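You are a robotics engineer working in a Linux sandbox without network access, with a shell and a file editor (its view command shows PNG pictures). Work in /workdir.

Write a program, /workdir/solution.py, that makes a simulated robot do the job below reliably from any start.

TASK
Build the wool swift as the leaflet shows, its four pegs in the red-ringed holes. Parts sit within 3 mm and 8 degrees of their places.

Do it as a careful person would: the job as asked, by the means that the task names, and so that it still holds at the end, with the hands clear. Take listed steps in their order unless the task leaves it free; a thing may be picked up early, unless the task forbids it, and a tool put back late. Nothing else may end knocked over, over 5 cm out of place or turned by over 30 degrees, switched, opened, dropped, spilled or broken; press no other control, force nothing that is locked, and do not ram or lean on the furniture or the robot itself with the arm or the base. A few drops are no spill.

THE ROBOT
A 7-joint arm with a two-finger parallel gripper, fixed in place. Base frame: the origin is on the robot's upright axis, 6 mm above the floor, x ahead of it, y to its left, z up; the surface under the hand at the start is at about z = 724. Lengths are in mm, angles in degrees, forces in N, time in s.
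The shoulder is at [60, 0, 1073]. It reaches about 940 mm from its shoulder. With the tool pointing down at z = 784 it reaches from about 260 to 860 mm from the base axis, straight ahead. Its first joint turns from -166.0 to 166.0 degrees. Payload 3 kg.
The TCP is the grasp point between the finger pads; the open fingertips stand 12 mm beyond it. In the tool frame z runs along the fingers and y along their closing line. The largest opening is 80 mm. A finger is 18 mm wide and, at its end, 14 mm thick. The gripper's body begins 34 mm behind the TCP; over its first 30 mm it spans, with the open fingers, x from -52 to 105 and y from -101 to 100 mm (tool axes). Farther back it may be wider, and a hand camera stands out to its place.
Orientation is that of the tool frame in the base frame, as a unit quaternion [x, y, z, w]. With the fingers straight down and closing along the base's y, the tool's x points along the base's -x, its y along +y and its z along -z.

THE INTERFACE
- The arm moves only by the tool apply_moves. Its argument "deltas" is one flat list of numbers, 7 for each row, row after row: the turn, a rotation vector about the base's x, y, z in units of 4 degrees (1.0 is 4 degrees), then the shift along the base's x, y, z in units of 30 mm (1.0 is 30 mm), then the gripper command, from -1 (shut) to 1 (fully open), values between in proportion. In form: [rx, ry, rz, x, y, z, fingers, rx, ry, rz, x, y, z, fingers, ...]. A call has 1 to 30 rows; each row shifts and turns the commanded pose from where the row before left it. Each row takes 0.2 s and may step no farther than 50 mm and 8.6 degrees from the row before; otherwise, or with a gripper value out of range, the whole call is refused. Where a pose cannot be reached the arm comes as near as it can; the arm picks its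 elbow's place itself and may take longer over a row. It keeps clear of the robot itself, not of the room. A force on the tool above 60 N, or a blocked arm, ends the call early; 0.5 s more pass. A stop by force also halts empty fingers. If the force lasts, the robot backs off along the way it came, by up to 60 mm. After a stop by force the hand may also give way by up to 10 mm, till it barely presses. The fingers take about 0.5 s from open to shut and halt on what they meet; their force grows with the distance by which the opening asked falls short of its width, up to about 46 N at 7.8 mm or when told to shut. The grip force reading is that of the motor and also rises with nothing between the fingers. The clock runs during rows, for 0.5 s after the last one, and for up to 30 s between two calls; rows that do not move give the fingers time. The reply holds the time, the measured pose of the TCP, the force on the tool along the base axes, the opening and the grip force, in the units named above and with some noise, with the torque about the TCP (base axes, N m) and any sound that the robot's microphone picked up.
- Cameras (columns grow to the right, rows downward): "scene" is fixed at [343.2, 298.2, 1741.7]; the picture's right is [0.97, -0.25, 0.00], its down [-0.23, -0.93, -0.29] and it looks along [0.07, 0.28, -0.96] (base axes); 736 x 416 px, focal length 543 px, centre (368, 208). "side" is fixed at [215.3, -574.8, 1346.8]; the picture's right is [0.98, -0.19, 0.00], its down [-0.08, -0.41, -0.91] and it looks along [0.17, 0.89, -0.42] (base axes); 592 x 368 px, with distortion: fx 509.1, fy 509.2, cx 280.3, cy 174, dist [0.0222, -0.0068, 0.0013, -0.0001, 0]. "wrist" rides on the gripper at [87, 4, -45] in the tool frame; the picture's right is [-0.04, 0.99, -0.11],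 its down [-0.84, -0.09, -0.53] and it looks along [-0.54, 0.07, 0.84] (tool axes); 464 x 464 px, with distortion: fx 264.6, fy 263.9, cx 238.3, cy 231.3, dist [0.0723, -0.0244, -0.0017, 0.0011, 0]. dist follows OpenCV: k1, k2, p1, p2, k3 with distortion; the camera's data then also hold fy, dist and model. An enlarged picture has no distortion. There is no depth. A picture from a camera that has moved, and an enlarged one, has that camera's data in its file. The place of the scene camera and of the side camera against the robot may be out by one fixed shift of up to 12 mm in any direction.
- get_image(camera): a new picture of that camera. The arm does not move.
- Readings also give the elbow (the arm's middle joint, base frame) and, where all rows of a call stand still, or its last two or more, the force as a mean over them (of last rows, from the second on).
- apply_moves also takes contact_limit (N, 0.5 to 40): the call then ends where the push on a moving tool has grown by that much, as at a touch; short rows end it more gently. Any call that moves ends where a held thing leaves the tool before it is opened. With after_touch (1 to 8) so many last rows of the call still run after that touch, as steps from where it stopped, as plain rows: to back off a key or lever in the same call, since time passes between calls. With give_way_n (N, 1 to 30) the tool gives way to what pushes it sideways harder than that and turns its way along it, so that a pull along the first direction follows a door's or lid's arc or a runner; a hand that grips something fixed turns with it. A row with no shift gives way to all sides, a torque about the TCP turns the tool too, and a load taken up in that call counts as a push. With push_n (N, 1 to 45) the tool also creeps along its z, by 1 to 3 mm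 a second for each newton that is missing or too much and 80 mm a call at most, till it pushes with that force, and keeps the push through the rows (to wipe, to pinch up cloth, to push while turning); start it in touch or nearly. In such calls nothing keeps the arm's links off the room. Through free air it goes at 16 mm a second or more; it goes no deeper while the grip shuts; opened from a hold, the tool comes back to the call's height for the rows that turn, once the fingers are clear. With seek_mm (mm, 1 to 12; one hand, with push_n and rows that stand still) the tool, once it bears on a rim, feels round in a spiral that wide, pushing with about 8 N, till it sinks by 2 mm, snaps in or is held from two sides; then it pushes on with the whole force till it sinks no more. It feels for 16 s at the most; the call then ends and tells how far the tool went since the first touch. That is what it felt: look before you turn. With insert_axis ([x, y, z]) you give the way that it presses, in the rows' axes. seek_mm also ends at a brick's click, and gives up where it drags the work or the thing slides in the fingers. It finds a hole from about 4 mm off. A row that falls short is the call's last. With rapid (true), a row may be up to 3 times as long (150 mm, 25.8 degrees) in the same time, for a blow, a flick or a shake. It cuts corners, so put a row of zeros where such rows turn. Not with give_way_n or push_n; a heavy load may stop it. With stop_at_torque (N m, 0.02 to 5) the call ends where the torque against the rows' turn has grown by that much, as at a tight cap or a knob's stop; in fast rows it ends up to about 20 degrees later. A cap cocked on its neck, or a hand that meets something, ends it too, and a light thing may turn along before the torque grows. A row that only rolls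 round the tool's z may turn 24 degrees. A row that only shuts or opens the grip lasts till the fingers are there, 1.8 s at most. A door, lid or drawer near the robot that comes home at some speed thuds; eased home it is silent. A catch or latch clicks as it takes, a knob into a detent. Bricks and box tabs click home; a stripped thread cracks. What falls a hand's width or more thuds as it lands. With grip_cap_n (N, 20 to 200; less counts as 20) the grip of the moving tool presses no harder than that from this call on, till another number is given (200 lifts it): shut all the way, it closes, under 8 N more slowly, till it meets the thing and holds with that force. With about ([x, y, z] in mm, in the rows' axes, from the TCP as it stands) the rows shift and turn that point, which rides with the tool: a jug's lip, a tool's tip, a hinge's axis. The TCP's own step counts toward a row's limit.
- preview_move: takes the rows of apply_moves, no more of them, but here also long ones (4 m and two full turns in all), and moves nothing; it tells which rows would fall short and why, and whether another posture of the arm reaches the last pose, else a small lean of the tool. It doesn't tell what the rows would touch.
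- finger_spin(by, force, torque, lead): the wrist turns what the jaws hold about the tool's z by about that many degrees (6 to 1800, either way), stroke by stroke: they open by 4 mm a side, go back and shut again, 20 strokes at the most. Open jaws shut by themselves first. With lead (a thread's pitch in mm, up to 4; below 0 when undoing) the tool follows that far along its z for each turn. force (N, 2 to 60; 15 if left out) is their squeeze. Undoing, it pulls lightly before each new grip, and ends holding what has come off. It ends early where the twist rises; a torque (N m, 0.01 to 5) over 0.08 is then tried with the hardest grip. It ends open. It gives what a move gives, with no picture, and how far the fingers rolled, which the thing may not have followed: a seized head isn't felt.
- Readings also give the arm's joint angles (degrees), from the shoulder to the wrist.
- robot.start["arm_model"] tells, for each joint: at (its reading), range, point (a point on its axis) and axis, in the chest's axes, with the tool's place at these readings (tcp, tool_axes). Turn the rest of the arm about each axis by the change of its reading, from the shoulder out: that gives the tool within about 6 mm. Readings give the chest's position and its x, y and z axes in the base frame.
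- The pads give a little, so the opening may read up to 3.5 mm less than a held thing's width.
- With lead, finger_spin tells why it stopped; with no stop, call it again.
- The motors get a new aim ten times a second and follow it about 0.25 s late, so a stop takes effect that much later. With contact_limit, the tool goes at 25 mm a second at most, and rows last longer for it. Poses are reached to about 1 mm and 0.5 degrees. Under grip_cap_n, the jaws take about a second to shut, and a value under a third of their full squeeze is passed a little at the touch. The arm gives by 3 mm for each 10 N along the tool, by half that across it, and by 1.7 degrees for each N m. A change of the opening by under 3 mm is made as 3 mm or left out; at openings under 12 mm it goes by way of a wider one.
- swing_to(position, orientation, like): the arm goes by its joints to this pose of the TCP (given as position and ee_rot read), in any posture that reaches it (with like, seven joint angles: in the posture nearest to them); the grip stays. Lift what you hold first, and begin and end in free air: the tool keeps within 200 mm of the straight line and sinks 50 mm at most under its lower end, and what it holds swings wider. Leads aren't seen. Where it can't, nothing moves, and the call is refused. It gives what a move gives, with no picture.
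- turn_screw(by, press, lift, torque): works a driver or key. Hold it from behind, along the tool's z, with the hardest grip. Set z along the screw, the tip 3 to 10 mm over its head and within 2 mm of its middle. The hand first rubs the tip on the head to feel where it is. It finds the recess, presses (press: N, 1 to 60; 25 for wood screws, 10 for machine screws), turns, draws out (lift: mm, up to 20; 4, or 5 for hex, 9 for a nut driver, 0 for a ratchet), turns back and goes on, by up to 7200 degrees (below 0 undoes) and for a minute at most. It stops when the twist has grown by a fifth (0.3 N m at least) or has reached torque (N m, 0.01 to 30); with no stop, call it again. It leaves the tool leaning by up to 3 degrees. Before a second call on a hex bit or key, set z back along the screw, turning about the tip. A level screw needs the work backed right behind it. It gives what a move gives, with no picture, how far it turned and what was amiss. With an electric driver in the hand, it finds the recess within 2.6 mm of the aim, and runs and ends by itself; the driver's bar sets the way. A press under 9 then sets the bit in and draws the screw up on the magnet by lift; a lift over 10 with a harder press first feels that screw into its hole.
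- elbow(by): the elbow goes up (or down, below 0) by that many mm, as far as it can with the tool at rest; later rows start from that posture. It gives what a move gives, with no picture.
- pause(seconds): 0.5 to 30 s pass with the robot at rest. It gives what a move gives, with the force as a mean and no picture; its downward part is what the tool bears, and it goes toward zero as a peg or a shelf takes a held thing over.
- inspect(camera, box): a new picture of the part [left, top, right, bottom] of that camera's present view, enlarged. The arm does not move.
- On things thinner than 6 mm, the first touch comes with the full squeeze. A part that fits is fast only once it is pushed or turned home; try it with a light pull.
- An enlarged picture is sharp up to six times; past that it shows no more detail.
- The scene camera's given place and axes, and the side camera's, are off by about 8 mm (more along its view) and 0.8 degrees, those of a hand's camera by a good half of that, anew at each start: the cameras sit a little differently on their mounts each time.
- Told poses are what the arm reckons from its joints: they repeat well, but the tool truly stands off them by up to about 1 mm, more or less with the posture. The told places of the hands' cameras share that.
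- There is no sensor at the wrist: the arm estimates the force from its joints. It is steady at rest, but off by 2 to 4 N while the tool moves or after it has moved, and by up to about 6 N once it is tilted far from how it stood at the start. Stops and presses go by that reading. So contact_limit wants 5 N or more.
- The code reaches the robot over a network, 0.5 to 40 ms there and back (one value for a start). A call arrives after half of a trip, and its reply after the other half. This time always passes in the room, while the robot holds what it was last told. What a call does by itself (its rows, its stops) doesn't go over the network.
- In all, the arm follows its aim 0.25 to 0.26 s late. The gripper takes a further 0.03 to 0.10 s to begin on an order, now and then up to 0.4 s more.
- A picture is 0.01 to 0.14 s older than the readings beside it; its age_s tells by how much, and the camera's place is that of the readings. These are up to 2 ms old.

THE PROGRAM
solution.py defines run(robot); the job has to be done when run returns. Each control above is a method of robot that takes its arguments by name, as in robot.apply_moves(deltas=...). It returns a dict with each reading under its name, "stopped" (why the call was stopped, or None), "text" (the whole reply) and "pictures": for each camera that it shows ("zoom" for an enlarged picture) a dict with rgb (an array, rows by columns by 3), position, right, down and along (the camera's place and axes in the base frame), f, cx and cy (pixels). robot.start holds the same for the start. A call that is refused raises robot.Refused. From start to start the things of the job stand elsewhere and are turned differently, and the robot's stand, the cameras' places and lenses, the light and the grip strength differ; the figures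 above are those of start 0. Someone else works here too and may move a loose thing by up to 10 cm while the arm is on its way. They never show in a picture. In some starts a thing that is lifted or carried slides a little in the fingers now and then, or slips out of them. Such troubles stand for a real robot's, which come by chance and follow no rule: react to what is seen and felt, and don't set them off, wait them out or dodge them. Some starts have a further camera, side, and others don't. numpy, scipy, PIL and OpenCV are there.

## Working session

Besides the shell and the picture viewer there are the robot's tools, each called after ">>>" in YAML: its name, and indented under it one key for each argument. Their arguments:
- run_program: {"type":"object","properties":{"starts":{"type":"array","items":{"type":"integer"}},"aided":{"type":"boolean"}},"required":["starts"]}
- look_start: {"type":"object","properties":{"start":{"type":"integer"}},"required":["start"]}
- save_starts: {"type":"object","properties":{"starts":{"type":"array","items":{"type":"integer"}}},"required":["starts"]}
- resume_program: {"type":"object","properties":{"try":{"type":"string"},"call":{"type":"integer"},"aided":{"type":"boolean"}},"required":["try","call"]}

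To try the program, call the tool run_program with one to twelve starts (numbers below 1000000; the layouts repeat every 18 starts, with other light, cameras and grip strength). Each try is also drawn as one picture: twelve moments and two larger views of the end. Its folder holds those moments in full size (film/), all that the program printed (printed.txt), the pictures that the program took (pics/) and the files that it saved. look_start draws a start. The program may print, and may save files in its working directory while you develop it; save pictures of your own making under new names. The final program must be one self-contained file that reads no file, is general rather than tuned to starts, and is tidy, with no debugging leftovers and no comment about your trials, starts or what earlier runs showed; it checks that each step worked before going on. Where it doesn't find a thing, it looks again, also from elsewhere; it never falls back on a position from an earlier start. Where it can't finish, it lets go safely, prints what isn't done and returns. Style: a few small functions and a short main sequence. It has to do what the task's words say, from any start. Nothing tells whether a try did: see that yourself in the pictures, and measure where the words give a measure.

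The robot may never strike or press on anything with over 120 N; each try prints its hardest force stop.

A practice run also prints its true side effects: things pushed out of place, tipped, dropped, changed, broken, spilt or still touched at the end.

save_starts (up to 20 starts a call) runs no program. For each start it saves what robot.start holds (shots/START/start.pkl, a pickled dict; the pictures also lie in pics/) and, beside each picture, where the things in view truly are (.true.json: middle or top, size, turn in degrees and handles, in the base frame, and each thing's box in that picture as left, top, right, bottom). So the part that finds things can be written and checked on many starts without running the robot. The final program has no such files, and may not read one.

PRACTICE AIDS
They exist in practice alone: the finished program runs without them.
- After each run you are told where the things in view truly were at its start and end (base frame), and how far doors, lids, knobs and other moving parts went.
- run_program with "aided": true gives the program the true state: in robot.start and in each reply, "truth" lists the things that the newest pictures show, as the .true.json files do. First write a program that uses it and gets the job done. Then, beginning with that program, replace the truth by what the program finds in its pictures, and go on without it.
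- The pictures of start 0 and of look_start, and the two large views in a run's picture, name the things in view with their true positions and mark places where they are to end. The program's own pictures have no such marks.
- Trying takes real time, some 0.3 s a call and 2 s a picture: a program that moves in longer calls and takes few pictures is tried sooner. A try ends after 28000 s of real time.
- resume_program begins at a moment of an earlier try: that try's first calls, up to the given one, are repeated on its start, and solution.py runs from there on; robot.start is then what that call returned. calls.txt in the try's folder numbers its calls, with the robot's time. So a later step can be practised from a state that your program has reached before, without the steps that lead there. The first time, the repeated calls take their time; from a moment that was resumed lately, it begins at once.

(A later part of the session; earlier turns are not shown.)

```bash
cd /workdir && cat lg.sh res.sh sm.sh stub.py; ./lg.sh 056_start407 165 200 | cut -c1-220 | head -120
```

```text
#!/bin/bash
# lg.sh RUN from to : log lines between two call numbers
f=$(ls /workdir/runs/$1/log.txt /workdir/runs/$1/printed.txt 2>/dev/null | head -1)
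awk -v a=$2 -v b=$3 'match($0,/^      \[[0-9]+\]/){n=substr($0,8,RLENGTH-8)+0} n>=a&&n<=b' $f | sed -E 's/ e=\[[^]]*\]//; s/ +/ /g; s/stopped in row/row/; s/the force on the tool changed by.*/force/; s/t=[0-9.]+ //' | { if [ -z "$4" ]; then sed 's/ j=\[[^]]*\]//'; else cat; fi; } | cut -c1-200
#!/bin/bash
cat > /workdir/solution.py <<F
import sys; sys.path.insert(0,'/workdir')
from dev import *
def run(robot):
    sol.TRIES_PER_STEP=${3:-5}
    drive(robot,resume=('$1',$2))
F
#!/bin/bash
# summary of runs: sm.sh 014
for d in /workdir/runs/$1*; do echo "## $(basename $d): $(grep -c . $d/calls.txt) calls; $(grep 'CAL' $d/log.txt | sed 's/.*sup=/sup=/' | tr '\n' ' ') $(grep SITE $d/log.txt | cut -c1-70| tr '\n' ' ')"; echo "   misfit: $(grep misfit $d/log.txt | awk '{printf "%s ",$2}')"; grep -E 'Setback|Error|Traceback|END' $d/log.txt | cut -c1-150 | uniq -c | sed 's/^ */   /'; done
import sys; sys.path.insert(0,'/workdir')
from dev import *
def run(robot): drive(robot)
 [165] apply n=18 p=[386.1, 619.7, 843.1] F=[-1.4, -0.2, -0.1] w=42.7 
 [167] apply n=7 p=[255.7, 618.8, 843.1] F=[-0.7, -0.3, -0.3] w=42.7 
 fit#64 refit [166, 168] base bar p=[320.66 599.69 726.21] yaw=30.3 tilsup=0.91 d=[-0. 0.03 -0.49] [-0.02 0. -0. ]
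 fit#65 refit [166, 168] cross bar p=[320.48 599.59 726.24] yaw=120.3 tilsup=1.00 d=[-0. 0.21 -0.46] [ 0.04 0.02 -0.01]
 fit#66 seat [166, 168] spindle p=[320.29 599.5 729.76] yaw=30.3 tilsup=0.88 d=[-0.21 0.02 -0. ] [ 0.04 -0.23 -0. ]
 [169] apply n=4 p=[320.7, 598.6, 839.0] F=[0.5, -0.2, -0.2] w=42.7 
 fit#67 fit_ends [170] spacer disc p=[320.38 599.3 812.95] yaw=90.5 tilsup=0.75 d=[-0.1 0.09 -2.37] [ 0.05 0.01 -0. ]
 fit#68 fit_ends [170] spacer disc p=[320.37 599.33 812.93] yaw=90.5 tilsup=0.74 d=[-0.08 0.11 -1.39] [ 0.15 -0.01 -0. ]
 fit#69 fit_ends [170] spacer disc p=[320.37 599.35 812.92] yaw=90.5 tilsup=0.74 d=[-0.08 0.12 5.6 ] [ 0.15 -0.04 0. ]
 fit#70 fit_ends [170] spacer disc p=[320.34 599.31 802.69] yaw=90.5 tilsup=0.22 d=[-0.11 0.15 3.37] [ 0.2 0.51 -0.01]
 [171] apply n=2 p=[320.6, 598.8, 828.8] F=[0.7, -0.4, -0.1] w=42.7 
 [172] apply {'contact_limit': 7} n=30 p=[320.5, 598.9, 804.8] F=[-0.2, 0.4, -0.2] w=6.6 STOP row 13: the held thing left the tool; the commanded pose is 
Setback: the spacer disc has shifted in the fingers
== call 172: step 3 spacer disc
 fit#71 fit_ends [173] spacer disc p=[320.18 600.55 780.47] yaw=90.5 tilsup=0.13 d=[ 0.86 -0. 1.82] [0. 0.02 0. ]
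 fit#72 fit_ends [173] spacer disc p=[320.36 591.16 778.92] yaw=90.4 tilsup=0.21 d=[-8.54 -0.1 1.32] [-0.11 -5.25 -0.05]
 fit#73 fit_ends [173] spacer disc p=[320.58 598.2 765.89] yaw=90.5 tilsup=0.23 d=[-1.53 -0.39 -4.75] [-0.49 -1.52 -0.04]
 fit#74 fit_ends [173] spacer disc p=[320.61 599.45 762.8 ] yaw=90.5 tilsup=0.27 d=[-0.26 -0.42 0.15] [-0.49 2.44 0.01]
Setback: the spacer disc does not lie in the fingers as it should
== call 173: step 3 spacer disc
 [174] apply n=3 p=[320.2, 598.3, 840.7] F=[0.6, 0.5, -0.3] w=6.6 
 [175] apply n=18 p=[599.2, 329.6, 840.7] F=[-0.5, 1.6, -0.3] w=6.8 
 [176] apply n=4 p=[606.1, 334.4, 800.8] F=[-2.6, -0.1, 54.6] w=6.6 
Setback: the arm did not get to [600. 330. 771.] (None)
== call 176: step 3 spacer disc
 [177] apply n=8 p=[598.7, 329.8, 1047.1] F=[-1.2, 1.2, -1.1] w=6.8 
 [178] swing {'position': [598.7, 329.8, 1047.1], 'orientation': [0.2549854662426244, 0.9669448857122268, 0.0, 0.0], 'like': [31.470840651096186, 0, 0, 110, 0, 70, 61.01628857013479]} n=0 p=[599.1, 33
 [179] apply n=13 p=[605.6, 334.3, 800.6] F=[-3.3, -2.4, 56.2] w=6.6 
Setback: the arm did not get to [600. 330. 771.] (None)
 [180] apply n=3 p=[608.1, 335.4, 800.2] F=[-0.6, 0.1, 2.8] w=7.0 STOP row 2: the force on the tool passed its limit at 82 N (the ['stops so far: 1, the hardest at 82 N']
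Setback: the arm did not get to [600. 330. 771.] (row 2: the force on the tool passed its limit at 82 N (the readings are from after the stop); the commanded pose is now the measured one)
== call 180: step 3 spacer disc
 [181] apply n=8 p=[606.9, 334.6, 1076.2] F=[-0.6, 0.2, -0.6] w=7.0 ['stops so far: 1, the hardest at 82 N']
 [182] swing {'position': [606.9, 334.6, 1076.2], 'orientation': [0.2580361275869703, 0.9661352684070285, 0.0, 0.0], 'like': [31.454133170677366, 0, 0, 110, 0, 70, 61.36126267705636]} n=0 p=[607.2, 33
 [183] apply n=14 p=[606.2, 334.5, 799.5] F=[-2.6, -1.1, 51.4] w=7.0 ['stops so far: 1, the hardest at 82 N']
Setback: the arm did not get to [600. 330. 771.] (None)
== call 183: step 3 spacer disc
 [184] apply n=8 p=[599.0, 330.2, 1048.9] F=[0.4, 1.0, -0.3] w=7.0 ['stops so far: 1, the hardest at 82 N']
 [185] swing {'position': [599.0, 330.2, 1048.9], 'orientation': [0.2580361275869703, 0.9661352684070285, 0.0, 0.0], 'like': [31.487565971708293, 0, 0, 110, 0, 70, 61.394695478087286]} n=0 p=[598.9, 3
 [186] apply n=13 p=[607.8, 333.3, 798.5] F=[-2.0, -2.7, 49.1] w=7.0 ['stops so far: 1, the hardest at 82 N']
Setback: the arm did not get to [600. 330. 771.] (None)
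== call 186: step 3 spacer disc
 [187] apply n=8 p=[599.8, 330.1, 1048.3] F=[0.1, -0.2, -0.3] w=7.0 ['stops so far: 1, the hardest at 82 N']
 [188] swing {'position': [599.8, 330.1, 1048.3], 'orientation': [0.2580361275869704, 0.9661352684070285, 0.0, 0.0], 'like': [31.44201254149191, 0, 0, 110, 0, 70, 61.34914204787091]} n=0 p=[599.8, 330
 [189] apply n=13 p=[607.5, 332.2, 796.2] F=[2.4, -1.4, 36.1] w=7.5 ['stops so far: 1, the hardest at 82 N']
Setback: the arm did not get to [600. 330. 771.] (None)
== call 189: step 3 spacer disc
 [190] apply n=9 p=[599.5, 330.1, 1052.5] F=[0.5, 0.8, 0.4] w=7.0 ['stops so far: 1, the hardest at 82 N']
 [191] swing {'position': [599.5, 330.1, 1052.5], 'orientation': [0.2580361275869703, 0.9661352684070285, 0.0, 0.0], 'like': [31.456187052905207, 0, 0, 110, 0, 70, 61.3633165592842]} n=0 p=[599.4, 330
 [192] apply n=13 p=[599.3, 329.8, 771.9] F=[0.1, 1.2, 1.8] w=7.0 ['stops so far: 1, the hardest at 82 N']
 fit#75 fit_ends [193] spacer disc p=[601.23 328.69 749.27] yaw=-30.1 tilsup=0.17 d=[ 1.75 -0.15 2.98] [ 0.02 0.01 -0. ]
 fit#76 fit_ends [193] spacer disc p=[605.82 326.25 746.71] yaw=-30.1 tilsup=0.23 d=[6.95 0.04 1.44] [ 0.02 0.35 -0. ]
 fit#77 fit_ends [193] spacer disc p=[598.02 331.82 741.99] yaw=-30.1 tilsup=0.14 d=[-2.6 0.94 3.7 ] [ 1.43 0.93 -0. ]
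 fit#78 fit_ends [193] spacer disc p=[597.48 330.42 730.37] yaw=-30.1 tilsup=0.12 d=[-2.35 -0.53 0.07] [-0.66 0.84 0.01]
 [194] apply n=3 p=[600.2, 330.3, 763.1] F=[0.3, 0.8, 7.5] w=7.0 ['stops so far: 1, the hardest at 82 N']
Setback: the arm did not get to [600. 330. 759.] (None)
 [195] apply n=2 p=[599.3, 329.9, 766.8] F=[0.1, 1.4, -1.0] w=7.0 ['stops so far: 1, the hardest at 82 N']
Setback: the arm did not get to [600. 330. 771.] (None)
== call 195: step 3 spacer disc
 [196] apply n=9 p=[598.7, 329.5, 1076.4] F=[-0.1, 0.7, -0.8] w=0.0 STOP row 9: the held thing left the tool; the commanded pose is ['heard: thud', 'stops so far: 1, the hardest at 82 N']
Setback: the spacer disc slipped out of the fingers
== call 196: step 3 spacer disc
 [197] apply n=2 p=[598.8, 329.6, 1076.5] F=[0.0, 0.7, -0.8] w=0.0 ['stops so far: 1, the hardest at 82 N']
 [198] swing {'position': [598.8, 329.6, 1076.5], 'orientation': [0.25803612758697037, 0.9661352684070285, 0.0, 0.0], 'like': [31.45063371633793, 0, 0, 110, 0, 70, 61.357763222716926]} n=0 p=[598.7, 3
 [199] apply n=2 p=[598.8, 329.6, 1077.1] F=[-0.2, 0.7, -0.8] w=0.0 ['stops so far: 1, the hardest at 82 N']
 [200] swing {'position': [598.8, 329.6, 1077.1], 'orientation': [0.25803612758697037, 0.9661352684070285, 0.0, 0.0], 'like': [31.45063371633793, 0, 0, 110, 0, 70, 61.357763222716926]} n=0 p=[598.8, 3
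```

```bash
cd /workdir && cat src/e_plan.py; sed -n 1,200p src/a_vision.py
```

```text
# ---------------------------------------------------------------- planning

IMPOSSIBLE = 100
GRIP_DEPTH = {DISC: -3, SPINDLE: 9, PEG: 8}
SLANT_GRIP = {SPINDLE: (11.7, 63.5), PEG: (8, 80), DISC: (4, 14)}
SHARES = np.linspace(-0.36, 0.36, 5)


def shifting_holds(thing):
    """The ways to hold a part that is only to be laid down elsewhere, each with a price; a rod may be taken askew."""
    if thing.shape in LATHS:
        plumb = [(downward([share * thing.shape.length, 0, 17], 0), 2 * abs(share)) for share in SHARES]
    elif thing.lying:
        places = [*product(SHARES, (0, -22, 22, -42, 42)), *[(0, 90)] * (thing.shape is SPINDLE)]
        plumb = [(downward([2 - SLANT_GRIP[thing.shape][0], 0, (0.5 + share) * thing.shape.height * thing.size], 0)
                  .pitched(-90).spun(spin + askew), 2 * abs(share) + 3 * bool(askew))
                 for share, askew in places for spin in (0, 180)]
    else:
        return holds(thing)
    return sorted(((hold.backed(2 * bool(lean)).pitched(lean), price + abs(lean) / 60)
                   for hold, price in plumb for lean in (0, -20, 25, 45)), key=lambda option: option[1])


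def holds(thing):
    """The ways to hold a part for fitting it, as tool poses in its own frame, each with a price."""
    if thing.shape in LATHS:
        return [(downward([offset, 0, 15 + lean / 15], 0).pitched(lean), (offset - 42) / 100 + lean / 60)
                for offset in (42, 56, 70) for lean in (0, 15)]
    if thing.lying:
        above, along = SLANT_GRIP[thing.shape]
        return [(downward([-above, 0, along * thing.size], 0).pitched(lean), 0) for lean in (-45, -38)]
    middle = downward([0, 0, thing.shape.height * thing.size - GRIP_DEPTH[thing.shape]], 0)
    return [(middle.pitched(lean), abs(lean) / 20) for lean in (0, 8, 15, -15, 30)]


def span(thing, tool):
    """How wide a part is between the fingers."""
    shape, askew = thing.shape, abs(tool.R[:, 1] @ thing.pose.R[:, 2])
    return thing.size * min((shape.width + 19 * askew) / np.sqrt(1.001 - askew ** 2), max(shape.width, shape.height))


def opening_for(thing, tool):
    return min(round(span(thing, tool) + 13), 80)


def worry(margins):
    return np.sum(np.exp(-np.clip(margins, -20, None) / 6) + IMPOSSIBLE * (margins < 1))


def easiest(bench, thing, hold, hand_tops, thing_tops=None):
    """The easiest tool pose that holds the thing this way, by its symmetry, and the worry that it gives."""
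    hand, options, hand_tops = bench.hand, [], hand_tops[apart(hand_tops, thing.pose.p) < 260 + 2 * hold.tilt]
    for spin in np.arange(0.0, 360, 360 if thing.lying else 180 if thing.shape in LATHS else 15):
        tool = thing.pose.spun(spin) @ hold
        body = Thing(gripper(opening_for(thing, tool)), tool, 1.0)
        above_table = body.corners()[4:, :, 2].min() - bench.z
        margins = [hand.slack(tool) + 5, gaps(tool, [body, hand.wrist(tool)], hand_tops), [above_table]]
        if thing_tops is not None and (thing.shape in LATHS or thing.lying):
            margins.append(gaps(tool, [thing], thing_tops))
        options.append((worry(np.concatenate(margins)) + hand.awkwardness(tool), tool))
    return min(options, key=lambda option: option[0])


def plan_grasp(bench, thing, loose, built, goal, choices):
    """The worry and the grasp with which a loose part gets to its goal most easily, by one of these holds."""
    rest = [other for other in loose if other.tag is not thing.tag]
    best, tops, loose_tops = (np.inf, None), bench.tops(rest + built), bench.tops(rest)
    for hold, price in choices:
        if price < best[0]:
            taking, tool = easiest(bench, thing, hold, tops)
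            cost = price + taking + easiest(bench, goal, hold, tops, loose_tops)[0]
            best = (cost, tool) if cost < best[0] else best
    return best


def ways_round(thing):
    """A part, and the same turned end for end if it lies on its side and its ends are alike."""
    other = thing.at(Pose(thing.top, thing.pose.R @ turn(180 * X)))
    return [thing, other] if thing.lying and thing.shape is not PEG else [thing]


def plan_step(bench, loose, built, goal, among):
    """The worry, the part among these and the grasp that serve this goal best."""
    options = [(*plan_grasp(bench, way, loose, built, goal, holds(way)), way)
               for thing in among if thing.shape is goal.shape for way in ways_round(thing)]
    cost, tool, thing = min(options, key=lambda option: option[0])
    return cost, thing, tool


def swift_at(site, size):
    """All parts in their places, in the order of the leaflet."""
    places = [(0, 0, 0), (0, 0, 90), (0, 3, 0), (0, 20, 0), (0, 40, 0), (0, 40, 90)]
    places += [(PEG_HOLES[1], 58 - TENON, yaw) for yaw in (0, 180, 90, 270)]
    return [Thing(shape, site @ level([0, 0, z * size], yaw) @ level([out * size, 0, 0]), size)
            for shape, (out, z, yaw) in zip(PARTS, places)]


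def site_worry(bench, site, limit):
    """Goes through the whole job in thought; gives up once the worry passes the limit."""
    loose, built, total = list(bench.loose), [], 0.0
    for goal in swift_at(site, bench.size):
        if goal.shape is BASE_BAR and any(thing.pose is site for thing in loose):
            cost, thing = 0, next(thing for thing in loose if thing.pose is site)
        else:
            cost, thing, _ = plan_step(bench, loose, built, goal, loose)
        if goal.shape in BARS:
            cost += 15 * bench.overhangs(goal)
        loose.remove(thing)
        built.append(goal)
        total += cost
        if total > limit:
            break
    return total


def roomy_sites(bench, count):
    """Places and turns on the table where the bars and arms have most room, well spread out."""
    area = bench.area[np.abs(apart(bench.area, bench.hand.shoulder) - 570) < 130]
    points, yaws = np.repeat(area, 18, 0), np.tile(np.arange(0.0, 180, 10), len(area))
    room = np.full(len(points), 60.0)
    for k, (half, yaw, above) in enumerate(((135, 0, 0), (135, 90, 0), (195, 0, 32), (195, 90, 32))):
        gone = (BASE_BAR,) if k == 0 else (*BARS, SPINDLE) if above else BARS
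        tops = np.vstack([bench.tops([thing for thing in bench.loose if thing.shape not in gone]), bench.edge])
        line = points[:, None] + np.linspace(-half, half, 13)[:, None] * bearing(yaws + yaw)[:, None]
        room = np.minimum(room, cKDTree(tops[tops[:, 2] > bench.z + above - 1, :2]).query(line[..., :2])[0].min(1) - 22)
    room -= np.abs(apart(points, bench.hand.shoulder) - 560) / 10
    sites = []
    for _ in range(count):
        best = room.argmax()
        sites.append(level(points[best], yaws[best]).lifted_to(bench.z))
        room[(apart(points, points[best]) < 35) & (np.abs(wrap(yaws - yaws[best], 180)) < 25)] = -np.inf
    return sites


def choose_site(bench):
    """Where to build: on the base bar as it lies if there is room round it, or else in the easiest place."""
    site = next(thing.pose for thing in bench.loose if thing.shape is BASE_BAR)
    least = site_worry(bench, site, np.inf) - 0.5
    for other in roomy_sites(bench, 40):
        cost = site_worry(bench, other, least)
        if cost < least:
            site, least = other, cost
    return site


def beds_for(bench, thing):
    """Places to which a part may be shifted: a lath close by, a round part into the open."""
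    if thing.shape in LATHS:
        return [level(thing.pose([along, across, 0]), thing.pose.yaw).lifted_to(bench.z)
                for along in range(-120, 121, 60) for across in range(-90, 91, 30)]
    spots = bench.area[np.abs(apart(bench.area, bench.hand.shoulder) - 600) < 160]
    room = cKDTree(np.vstack([bench.tops(), bench.edge])[:, :2]).query(spots[:, :2])[0]
    return [laid_down(thing.shape, level(spot, bench.hand.azimuth(spot) + spin).lifted_to(bench.z), thing.size).pose
            for spot in spots[np.argsort(-room)[:60:10]] for spin in (-60, 60, 120)]


def plan_shift(bench, thing, goal):
    """For a part that cannot be fitted from where it lies: the worry, a better place and the grasp to get it there."""
    options = [(np.inf, thing, None)]
    for bed in map(thing.at, beds_for(bench, thing)):
        if not bench.overhangs(bed):
            cost, tool = plan_grasp(bench, thing, bench.loose, bench.built, bed, shifting_holds(thing))
            if thing.shape is not DISC:
                cost += plan_grasp(bench, bed, bench.loose, bench.built, goal, holds(bed))[0]
            options.append((cost, bed, tool))
    return min(options, key=lambda option: option[0])


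def slides_freely(bench, stack, shift, spin, tops):
    """Whether stacked parts touch nothing and stay on the table while their top lath is shifted and turned."""
    key = top_lath(stack)
    stages = [carried(stack, key, key.pose.moved(t * shift).spun(t * spin)) for t in (1, 0.6, 0.3)]
    return all(gaps(part.pose, [part], tops).min() > 3 and not (part.pose.p[2] < bench.z + 9 and bench.overhangs(part))
               for stage in stages for part in stage)


def ways_to_make_room(bench, thing):
    """Ways to slide a loose lath, or all that is built, away from a part: worry, lath, grasp and new place."""
    for stack in [bench.built] * bool(bench.built) + [[other] for other in bench.loose if other.shape in LATHS]:
        key, rest = top_lath(stack), [other for other in bench.parts() if other not in (*stack, thing)]
        if key is thing or beside(stack, thing.middle, 150):
            continue
        tops = bench.tops([*rest, thing])
        for way, far, spin in product(np.arange(0.0, 360, 30), (20, 60, 110), (0, -30, 30)):
            if slides_freely(bench, stack, far * bearing(way), spin, tops):
                place = key.pose.moved(far * bearing(way)).spun(spin)
                after = bench.tops(rest + carried(stack, key, place))
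                taking = min(price + easiest(bench, thing, hold, after)[0] for hold, price in shifting_holds(thing))
                cost, tool = plan_grasp(bench, key, [*rest, thing], [], key.at(place), holds(key))
                yield taking + cost + far / 100 + abs(spin) / 100, key, tool, place
"""Builds the wool swift: base bar, cross bar, spindle, spacer disc, two arms and four pegs.

The parts are found with the wrist camera by fitting their shapes to the edges in its pictures.
Lengths are in mm and angles in degrees; shapes are nominal and share one measured size factor.
"""
from collections import Counter
from contextlib import contextmanager, suppress
from dataclasses import dataclass, field, replace
from functools import cached_property, lru_cache, reduce
from itertools import product

import cv2
import numpy as np
from scipy import ndimage
from scipy.spatial import cKDTree
from scipy.spatial.transform import Rotation

X, Y, Z = np.eye(3)
DOWN = np.diag([-1.0, 1.0, -1.0])
CORNERS = np.array(list(product((False, True), repeat=3)))
COLOUR_AXES = np.array([[1 / 3, 1 / 3, 1 / 3], [-2.5, 2.5, 0], [0, 1, -1]])
CLEAR_EDGE = 0.05


class Setback(Exception):
    """A step did not work out; it may be tried again."""


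# ---------------------------------------------------------------- geometry

def turn(vector):
    """Rotation matrix of a rotation vector in degrees."""
    return Rotation.from_rotvec(np.array(vector, float), degrees=True).as_matrix()


def rotvec(matrix):
    return Rotation.from_matrix(matrix).as_rotvec(degrees=True)


def heading(vector):
    return np.degrees(np.arctan2(vector[..., 1], vector[..., 0]))


def bearing(angle):
    return np.stack([np.cos(np.radians(angle)), np.sin(np.radians(angle)), 0 * angle], -1)


def wrap(angle, period=360):
    return (angle + period / 2) % period - period / 2


def unit(vectors):
    return vectors / (np.linalg.norm(vectors, axis=-1, keepdims=True) + 1e-9)


def apart(a, b):
    """Level distance between points."""
    return np.linalg.norm((np.asarray(a) - b)[..., :2], axis=-1)


@dataclass(frozen=True)
class Pose:
    p: np.ndarray
    R: np.ndarray

    def __call__(self, points):
        return np.asarray(points, float) @ self.R.T + self.p

    def __matmul__(self, other):
        return Pose(self(other.p), self.R @ other.R)

    def inv(self):
        return Pose(-self.p @ self.R, self.R.T)

    def moved(self, shift):
        return Pose(self.p + shift, self.R)

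    def lifted_to(self, z):
        return self.moved((z - self.p[2]) * Z)

    def stepped(self, step):
        """Shifted by step[:3] and turned by step[3:6], both in its own axes."""
        return self @ Pose(np.asarray(step[:3], float), turn(step[3:6]))

    def backed(self, way):
        return self.moved(-way * self.R[:, 2])

    def spun(self, angle):
        return self.stepped([0, 0, 0, 0, 0, angle])

    def pitched(self, angle):
        return self.stepped([0, 0, 0, 0, angle, 0])

    @property
    def yaw(self):
        return heading(self.R[:, 0])

    @property
    def tilt(self):
        return np.degrees(np.arccos(np.clip(abs(self.R[2, 2]), 0, 1)))


def level(point, yaw=0.0):
    return Pose(np.array(point, float), turn(yaw * Z))


def downward(point, yaw):
    """A tool pose with the fingers down and the camera looking towards `yaw`."""
    return Pose(np.array(point, float), turn(yaw * Z) @ DOWN)


# ---------------------------------------------------------------- the parts

def circle(radius, z=0.0, x=0.0):
    return radius * bearing(np.arange(0.0, 360, 10)) + [x, 0, z]


def cuboid(low, high):
    """Points along the edges of a box that run along x."""
    xs = np.linspace(low[0], high[0], 2 + int((high[0] - low[0]) / 10))
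    return np.array([[x, y, z] for x in xs for y in (low[1], high[1]) for z in (low[2], high[2])])


def turned(*profile):
    """A convex solid of revolution from (radius, height) pairs."""
    return np.vstack([circle(radius, z) for radius, z in profile])


@dataclass(frozen=True, eq=False)
class Shape:
    """Convex solids and upward hole rims (x, z, radius); the origin is the middle of the underside."""
    name: str
    solids: tuple
    rims: tuple = ()

    points = cached_property(lambda self: np.vstack(self.solids))
    boxes = cached_property(lambda self: np.array([[solid.min(0), solid.max(0)] for solid in self.solids]))
    length = property(lambda self: np.ptp(self.points[:, 0]))
    width = property(lambda self: np.ptp(self.points[:, 1]))
    height = property(lambda self: np.ptp(self.points[:, 2]))


def lath(name, length, width, height, notch_up, peg_holes=()):
    x, y, gap = length / 2, width / 2, width / 2 + 0.7
    low, high = (0, height / 2) if notch_up else (height / 2, height)
    solids = (cuboid((-x, -y, 0), (-gap, y, height)), cuboid((-gap, -y, low), (gap, y, high)),
              cuboid((gap, -y, 0), (x, y, height)))
    return Shape(name, solids, ((0, high, 4.5), *((side * at, height, 6.05) for at in peg_holes for side in (-1, 1))))


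PEG_HOLES = (100, 140, 180)
BASE_BAR = lath("base bar", 290, 44, 20, True)
CROSS_BAR = lath("cross bar", 290, 44, 20, False)
LOWER_ARM = lath("lower arm", 400, 34, 18, True, PEG_HOLES)
UPPER_ARM = lath("upper arm", 400, 34, 18, False, PEG_HOLES)
FOOT = Shape("foot", tuple(cuboid((-145, -22, 0), (145, 22, 20)) @ turn(yaw * Z) for yaw in (0, 90)))
SPINDLE = Shape("spindle", (turned((2.7, 0), (4, 1.3), (4, 66.7), (2.7, 68)),))
DISC = Shape("spacer disc", (turned((20.5, 0), (22, 1.5), (22, 18.5), (20.5, 20)),), ((0, 18.5, 4.5),))
PEG = Shape("peg", (turned((4.3, 0), (5.6, 1.5), (5.6, 16)), turned((8, 16), (8, 94)),
                    turned((8, 94), (11, 98), (11, 104), (7, 109))))
TENON = 16
RESTING = {SPINDLE: (4, 0), PEG: (9.4, 2.1), DISC: (21.8, 43)}
ARMS, BARS, RODS = (LOWER_ARM, UPPER_ARM), (BASE_BAR, CROSS_BAR), (SPINDLE, PEG)
LATHS = ARMS + BARS
PARTS = (BASE_BAR, CROSS_BAR, SPINDLE, DISC, LOWER_ARM, UPPER_ARM, PEG, PEG, PEG, PEG)


@dataclass(frozen=True, eq=False)
class Thing:
    """A shape at a pose, hidden below the height `sunk`. Fits turn it about `pivot` and rate it by `support`."""
    shape: Shape
    pose: Pose
    size: float
    sunk: float = -1.0
    support: float = 0.0
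    tag: object = field(default_factory=object)
    pivot: Pose = level([0, 0, 0])

    def points(self, local=None):
        return self.pose((self.shape.points if local is None else np.asarray(local, float)) * self.size)

    def corners(self):
        """The eight corners of each solid's box."""
        return self.points(np.where(CORNERS, self.shape.boxes[:, 1:], self.shape.boxes[:, :1]))

    def hides(self, eye, points):
        """Which points lie inside or behind this thing, seen from the eye."""
        eye, points = self.pose.inv()(eye), self.pose.inv()(points)
        hidden = np.zeros(points.shape[:-1], bool)
        for box in self.shape.boxes * self.size + [[-1], [1]]:
            reach = (box - eye) / (points - eye + 1e-9)[..., None, :]
            enter, leave = reach.min(-2).max(-1), reach.max(-2).min(-1)
            hidden |= (enter < np.minimum(leave, 1)) & (enter > 0)
        return hidden

    @property
    def top(self):
        return self.points(self.shape.height * Z)

    @property
```

```bash
cd /workdir && cat ed.py; grep -H ' seat .*spindle' runs/0[3-5]*/log.txt | sed -E 's/^runs\/([^/]*)\/.*sup=([0-9.]+).*/\2 \1/' | sort -n | head -24; grep -H ' seat .*spindle' runs/0[3-5]*/log.txt | wc -l; grep -h 'left the tool' runs/*/log.txt | sed -E 's/.* w=([0-9.]+).*/\1/' | sort -n | uniq -c
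```

```text
def sub(f,a,b):
    f=f if '.' in f else __import__('glob').glob(f'/workdir/src/{f}_*.py')[0]
    s=open(f).read(); assert s.count(a)==1,(f,a,s.count(a)); open(f,'w').write(s.replace(a,b))
def cut(f,a,b,new):
    f=f if '.' in f else __import__('glob').glob(f'/workdir/src/{f}_*.py')[0]
    s=open(f).read(); i=s.index(a); j=s.index(b,i) if b else len(s); open(f,'w').write(s[:i]+new+s[j:])
0.22 056_start407
0.31 056_start407
0.54 056_start405
0.58 050_start201
0.65 050_start208
0.74 036_start46
0.74 045_start50
0.76 036_start48
0.77 052_start302
0.77 056_start402
0.78 046_start60
0.79 050_start205
0.79 054_start302
0.80 050_start210
0.80 054_start303
0.81 041_start45
0.81 050_start203
0.81 050_start208
0.82 046_start61
0.82 047_start56
0.82 056_start404
0.83 036_start43
0.83 036_start44
0.83 036_start47
103
     34 0.0
      1 6.6
```

```bash
cd /workdir && cat dev.py inj.py
```

```text
"""dev wrapper: records all calls and replies; draws fits"""
import sys,pickle,os,time,traceback,numpy as np
sys.path.insert(0,'/workdir')
import sol
from dbg import *
np.set_printoptions(precision=2,suppress=True,linewidth=200)
KNOWN={'time_s','position','ee_rot','force','ft_torque','width','gripper_force','joint angles','elbow','chest position','chest axes',"joints allow a turn about the tool's z of",'truth','mean force'}
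KEEP=[]
class Rec:
    def __init__(s,robot):
        s.r=robot; s.start=robot.start; s.Refused=robot.Refused; s.n=0; s.truth=robot.start.get('truth'); s.cmd=np.array(robot.start['position'])
    def __getattr__(s,name):
        def call(**k):
            a=getattr(s.r,name)(**k); s.n+=1
            if a.get('truth'): s.truth=a['truth']
            if name=='apply_moves':
                s.cmd=s.cmd+np.reshape(k['deltas'],(-1,7))[:,3:6].sum(0)*30
                if a['stopped']: s.cmd=np.array(a['position'])
            if name not in('inspect','get_image'):
                o={x:y for x,y in k.items() if x!='deltas'}; a_st=(a['stopped'] or '')[:70]
                print(f"      [{s.n}] t={a.get('time_s')} {name[:5]} {o or ''} n={len(k.get('deltas',[]))//7} p={a.get('position')} e={np.round(a['position']-s.cmd,1)} F={a.get('force')} w={a.get('width')} j={np.round(a.get('joint angles',[])).astype(int).tolist()}",('STOP '+a_st) if a_st else '', [l[:200] for l in a['text'].split('\n') if l.split(':')[0] not in KNOWN and not (a_st and l.startswith(a_st))] or '')
            return a
        return call
def desc(t): return f"{t.shape.name} p={t.pose.p} yaw={t.pose.yaw:.1f} tilt={t.pose.tilt:.1f} sup={t.support:.2f}"
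def slim(v):
    return dict(rgb=v.rgb,position=v.told.p,right=v.told.R[:,0],down=v.told.R[:,1],along=v.told.R[:,2],f=v.f,cx=v.centre[0]+.5,cy=v.centre[1]+.5,fix=v.fix.copy(),screens=[pack(t) for t in v.screens],n=v.n)
def pack(t):
    KEEP.append(t.tag)
    return (t.shape.name if t.shape in sol.PARTS else t.shape.solids,t.pose.p,t.pose.R,t.size,t.sunk,t.support,id(t.tag))
def unpack(d):
    sh=next(s for s in sol.PARTS if s.name==d[0]) if isinstance(d[0],str) else sol.Shape('gripper',d[0])
    return sol.Thing(sh,sol.Pose(d[1],d[2]),*d[3:6],TAGS.setdefault(d[6],object()) if len(d)>6 else object())
def fat(d,fix=None):
    v=sol.View(d,d['fix'] if fix is None else fix,[unpack(t) for t in d['screens']]); v.n=d['n']; return v
def state(b):
    d=dict(b.__dict__); h=d.pop('hand'); d['loose']=[pack(t) for t in b.loose]; d['built']=[pack(t) for t in b.built]; d['home']=b.home and pack(b.home); d['site']=b.site and (b.site.p,b.site.R)
    d['_hand']=(h.fix.copy(),h.opening,h.held and pack(h.held)); return d
def restore(b,d):
    d=dict(d); fix,op,held=d.pop('_hand'); b.__dict__.update(d); b.loose=[unpack(t) for t in d['loose']]; b.built=[unpack(t) for t in d['built']]
    b.home=d.get('home') and unpack(d['home']); b.site=d.get('site') and sol.Pose(*d['site'])
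    b.hand.fix[:]=fix; b.hand.opening=op; b.hand.held=held and unpack(held)
    if held and not b.home_tool: b.home_tool=sol.tool_for(b,b.home)
TAGS={}; MIS=[]; OFF=[]
LOG=dict(views={},fits=[],states=[])
def instrument(rec):
    look0=sol.Hand.look
    def look(self,*a,**k):
        v=look0(self,*a,**k); v.n=rec.n; LOG['views'][v.n]=slim(v); return v
    sol.Hand.look=look
    fit0=sol.fit
    def fit(views,thing,spread):
        r=fit0(views,thing,spread); who=sys._getframe(1).f_code.co_name
        if who in('<genexpr>','best_fit','narrow_down_'): who=sys._getframe(3).f_code.co_name if who=='<genexpr>' and sys._getframe(2).f_code.co_name=='best_fit' else who
        if who!='calibrate' and sys._getframe(2).f_code.co_name!='calibrate':
            LOG['fits'].append((who,[v.n for v in views],[[pack(t) for t in v.screens] for v in views],pack(thing),list(spread),pack(r)))
            ch=thing.pose.inv()@r.pose
            if who!='narrow_down' or r.support>.5: print(f"   fit#{len(LOG['fits'])-1} {who} {[v.n for v in views]} {desc(r)} d={ch.p} {sol.rotvec(ch.R)}")
        return r
    sol.fit=fit
    co0=sol.calibrate
    def calibrate(views,thing):
        r=co0(views,thing); print('   CAL',desc(r),'size',round(r.size,4),'fix',views[0].fix); return r
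    sol.calibrate=calibrate
    oc0=sol.off_centre
    def off_centre(b):
        r=oc0(b); print('OFF',r); OFF.append(round(float(np.linalg.norm(r)),1)); return r
    sol.off_centre=off_centre
    mf0=sol.misfit
    def misfit(a,b):
        r=mf0(a,b)
        if sys._getframe(1).f_code.co_name in('check_part','review'): print('      misfit',round(r,2)); MIS.append(round(float(r),1))
        return r
    sol.misfit=misfit
def save(): pickle.dump(LOG,open('log.pkl','wb'))

def overview(b):
    """dev only: ends with a picture that shows the swift, so that true places are told"""
    h=b.hand
    try:
        c=b.built[0].pose.p if b.built else np.array([400,400,b.z])
        b.look_from(c,[(0,(-150,0,420),500)]); b.hand.robot.get_image(camera='wrist')
    except Exception as e: print('overview failed',e)
def drive(robot,resume=None,hook=None):
    import builtins,io
    out=sys.stdout; sys.stdout=open('log.txt','w'); SUM=[]
    rec=Rec(robot); instrument(rec)
    if resume:
        import glob
        L=pickle.load(open(glob.glob(f'/workdir/runs/{resume[0]}/log.pkl')[0],'rb')); rec.n=resume[1]
        rec.start={**L['start'],**{k:v for k,v in robot.start.items() if k!='pictures'}}
    LOG['start']={k:v for k,v in rec.start.items() if k!='truth'} if not resume else L['start']
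    if resume:
        now=rec.start; rec.start=L['start']; hand=sol.Hand(rec); hand.note(now); hand.aim=hand.pose
    else: hand=sol.Hand(rec)
    b=sol.Bench(hand)
    if resume: restore(b,dict(L['states'])[resume[1]]); hand.last_held=hand.pose.p
    cs=sol.choose_site
    def choose_site(bench):
        LOG['states'].append((rec.n,state(b))); t0=time.time(); r=cs(bench); print('SITE',r.p,r.yaw,sol.site_worry(bench,r,np.inf),time.time()-t0)
        plan_picture(sol,b,sol.swift_at(r,b.size)).save('plan.png'); return r
    sol.choose_site=choose_site
    w0=sol.work
    def work(bench):
        print(f'== call {rec.n}: step {len(b.built)} {sol.PARTS[len(b.built)].name}'); LOG['states'].append((rec.n,state(b)))
        try: w0(bench)
        except (sol.Setback,robot.Refused) as e: SUM.append(f'{rec.n}:'+str(e).replace('the ','').replace(' out of fingers','')[:60]); raise
    sol.work=work
    sol.Hand=lambda r:hand; sol.Bench=lambda h:b
    if hook: hook(rec,b)
    try: sol.run(rec)
    except Exception: traceback.print_exc(file=sys.stdout); SUM.append(traceback.format_exc()[-500:])
    LOG['states'].append((rec.n,state(b))); n=rec.n; overview(b); save(); print('END built',len(b.built),'cpu',time.process_time())
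    sys.stdout.close(); sys.stdout=out; print('built',len(b.built),'misfit',max(MIS,default=0),'off',OFF,'|',' | '.join(SUM))

def dropper(chance,seed=0):
    """dev only: lets a carried part fall at a random moment; chance maps part name to probability"""
    def hook(rec,b):
        rng=np.random.default_rng(seed+int(rec.start['pictures']['wrist']['rgb'].sum())); h=b.hand; send0=h.send; st=dict(tag=None,left=None,done=set())
        def send(rows,**o):
            if h.held and h.held.tag is not st['tag']:
                st['tag']=h.held.tag; k=len(b.built)
                st['left']=rng.uniform(15,400) if k not in st['done'] and rng.random()<chance.get(h.held.shape.name,0) else None
            if h.held and st['left'] is not None:
                cum=np.cumsum([np.linalg.norm(r[3:])*30 for r in rows])
                if cum[-1]>st['left']:
                    i=int(np.searchsorted(cum,st['left'])); st['left']=None; st['done'].add(len(b.built)); w=(h.width+9)/40-1
                    rr=[np.r_[r,-1] for r in rows[:i]]+[np.r_[r,w] for r in (list(rows[i:i+2])+[np.zeros(6)]*2)[:3]]
                    if len(rr)>30: rec.apply_moves(deltas=[float(x) for r in rr[:5] for x in r]); rr=rr[5:]
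                    a=rec.apply_moves(deltas=[float(x) for r in rr for x in r]); print('DROP',h.held.shape.name,a['position'])
                    h.note(a); h.aim=h.pose; return send0([np.zeros(6)]*2)
                st['left']-=cum[-1]
            return send0(rows,**o)
        h.send=send
    return hook
import sys; sys.path.insert(0,'/workdir')
from dev import *
def run(robot):
    sol.TRIES_PER_STEP=9
    drive(robot,hook=dropper({'spindle':0.75,'peg':0.15,'base bar':.25,'cross bar':.3,'spacer disc':.5,'lower arm':.3,'upper arm':.3}))
```

```bash
cd /workdir && grep -H ' seat .*spindle' runs/056_start405/log.txt runs/050_start201/log.txt runs/050_start208/log.txt | cut -c1-220; cat t16.py; cat vf.py
```

```text
runs/056_start405/log.txt:   fit#63 seat [169, 171] spindle p=[657.75 -19.02 738.04] yaw=129.6 tilt=0.4 sup=0.83 d=[ 0.22 -0.13  0.  ] [0.3  0.19 0.  ]
runs/056_start405/log.txt:   fit#74 seat [197, 201] spindle p=[657.55 -19.48 738.03] yaw=129.8 tilt=0.8 sup=0.54 d=[-0.04 -0.09 -0.  ] [ 0.79 -0.31 -0.  ]
runs/050_start201/log.txt:   fit#57 seat [140, 142] spindle p=[435.32 384.41 727.49] yaw=160.8 tilt=0.4 sup=0.89 d=[ 0.26  0.19 -0.  ] [-0.32  0.19 -0.  ]
runs/050_start201/log.txt:   fit#66 seat [168, 170] spindle p=[435.65 384.95 727.49] yaw=160.5 tilt=0.8 sup=0.58 d=[ 0.03 -0.07  0.  ] [ 0.73 -0.18 -0.  ]
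runs/050_start208/log.txt:   fit#62 seat [181, 183] spindle p=[318.77 580.91 738.25] yaw=-0.3 tilt=0.1 sup=0.81 d=[ 0.01  0.22 -0.  ] [-0.03 -0.08  0.  ]
runs/050_start208/log.txt:   fit#71 seat [207, 209] spindle p=[319.17 580.63 738.25] yaw=-0.6 tilt=0.6 sup=0.65 d=[ 0.01  0.12 -0.  ] [-0.52  0.23  0.  ]
import sys; from vf import *
ims=[];lab=[]
for a in sys.argv[2:]:
    s,i=a.split(':'); L=load(s)
    for j in i.split(','):
        if j[0]=='v': ims.append(Image.fromarray(L['views'][int(j[1:])]['rgb'])); lab.append(s+j); continue
        who,vs,t0,spread,r=getfit(L,int(j))
        for v in vs: ims.append(overlay(sol,v,[r])); lab.append(f"{s} #{j} {who} v{v.n} {r.shape.name} {r.support:.2f}")
sheet(ims,int(sys.argv[1]),'/tmp/s.png',lab)
# usage: vf.py RUN cols fitindex...   -> /tmp/s.png
import sys,glob; from dev import *
def load(run): return pickle.load(open(f'runs/{run}/log.pkl','rb'))
def getfit(L,i):
    who,ns,scr,t0,spread,r=L['fits'][i]; vs=[]
    for n,sc in zip(ns,scr):
        v=fat(L['views'][n]); v.screens=[unpack(t) for t in sc]; vs.append(v)
    return who,vs,unpack(t0),spread,unpack(r)
if __name__=='__main__':
    L=load(sys.argv[1]); ims=[];lab=[]
    for i in sys.argv[3:]:
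        if i[0]=='v': ims.append(Image.fromarray(L['views'][int(i[1:])]['rgb'])); lab.append(i); continue
        who,vs,t0,spread,r=getfit(L,int(i))
        for v in vs: ims.append(overlay(sol,v,[r])); lab.append(f"#{i} {who} v{v.n} {r.shape.name} {r.support:.2f}")
    sheet(ims,int(sys.argv[2]),'/tmp/s.png',lab)
```

```bash
cd /workdir && python3 t16.py 4 056_start405:74 050_start201:66 && grep -H ' seat .*spindle' runs/056_start407/log.txt | cut -c1-200
```

```text
runs/056_start407/log.txt:   fit#66 seat [166, 168] spindle p=[320.29 599.5  729.76] yaw=30.3 tilt=0.2 sup=0.88 d=[-0.21  0.02 -0.  ] [ 0.04 -0.23 -0.  ]
runs/056_start407/log.txt:   fit#586 seat [244, 246] spindle p=[320.57 599.26 729.71] yaw=30.2 tilt=2.8 sup=0.22 d=[-0.37  0.09 -0.05] [-0.8 -2.7  0. ]
runs/056_start407/log.txt:   fit#600 seat [272, 277] spindle p=[320.66 599.12 729.75] yaw=30.1 tilt=0.9 sup=0.31 d=[-0.06 -0.03 -0.01] [ 0.26 -0.81  0.  ]
```

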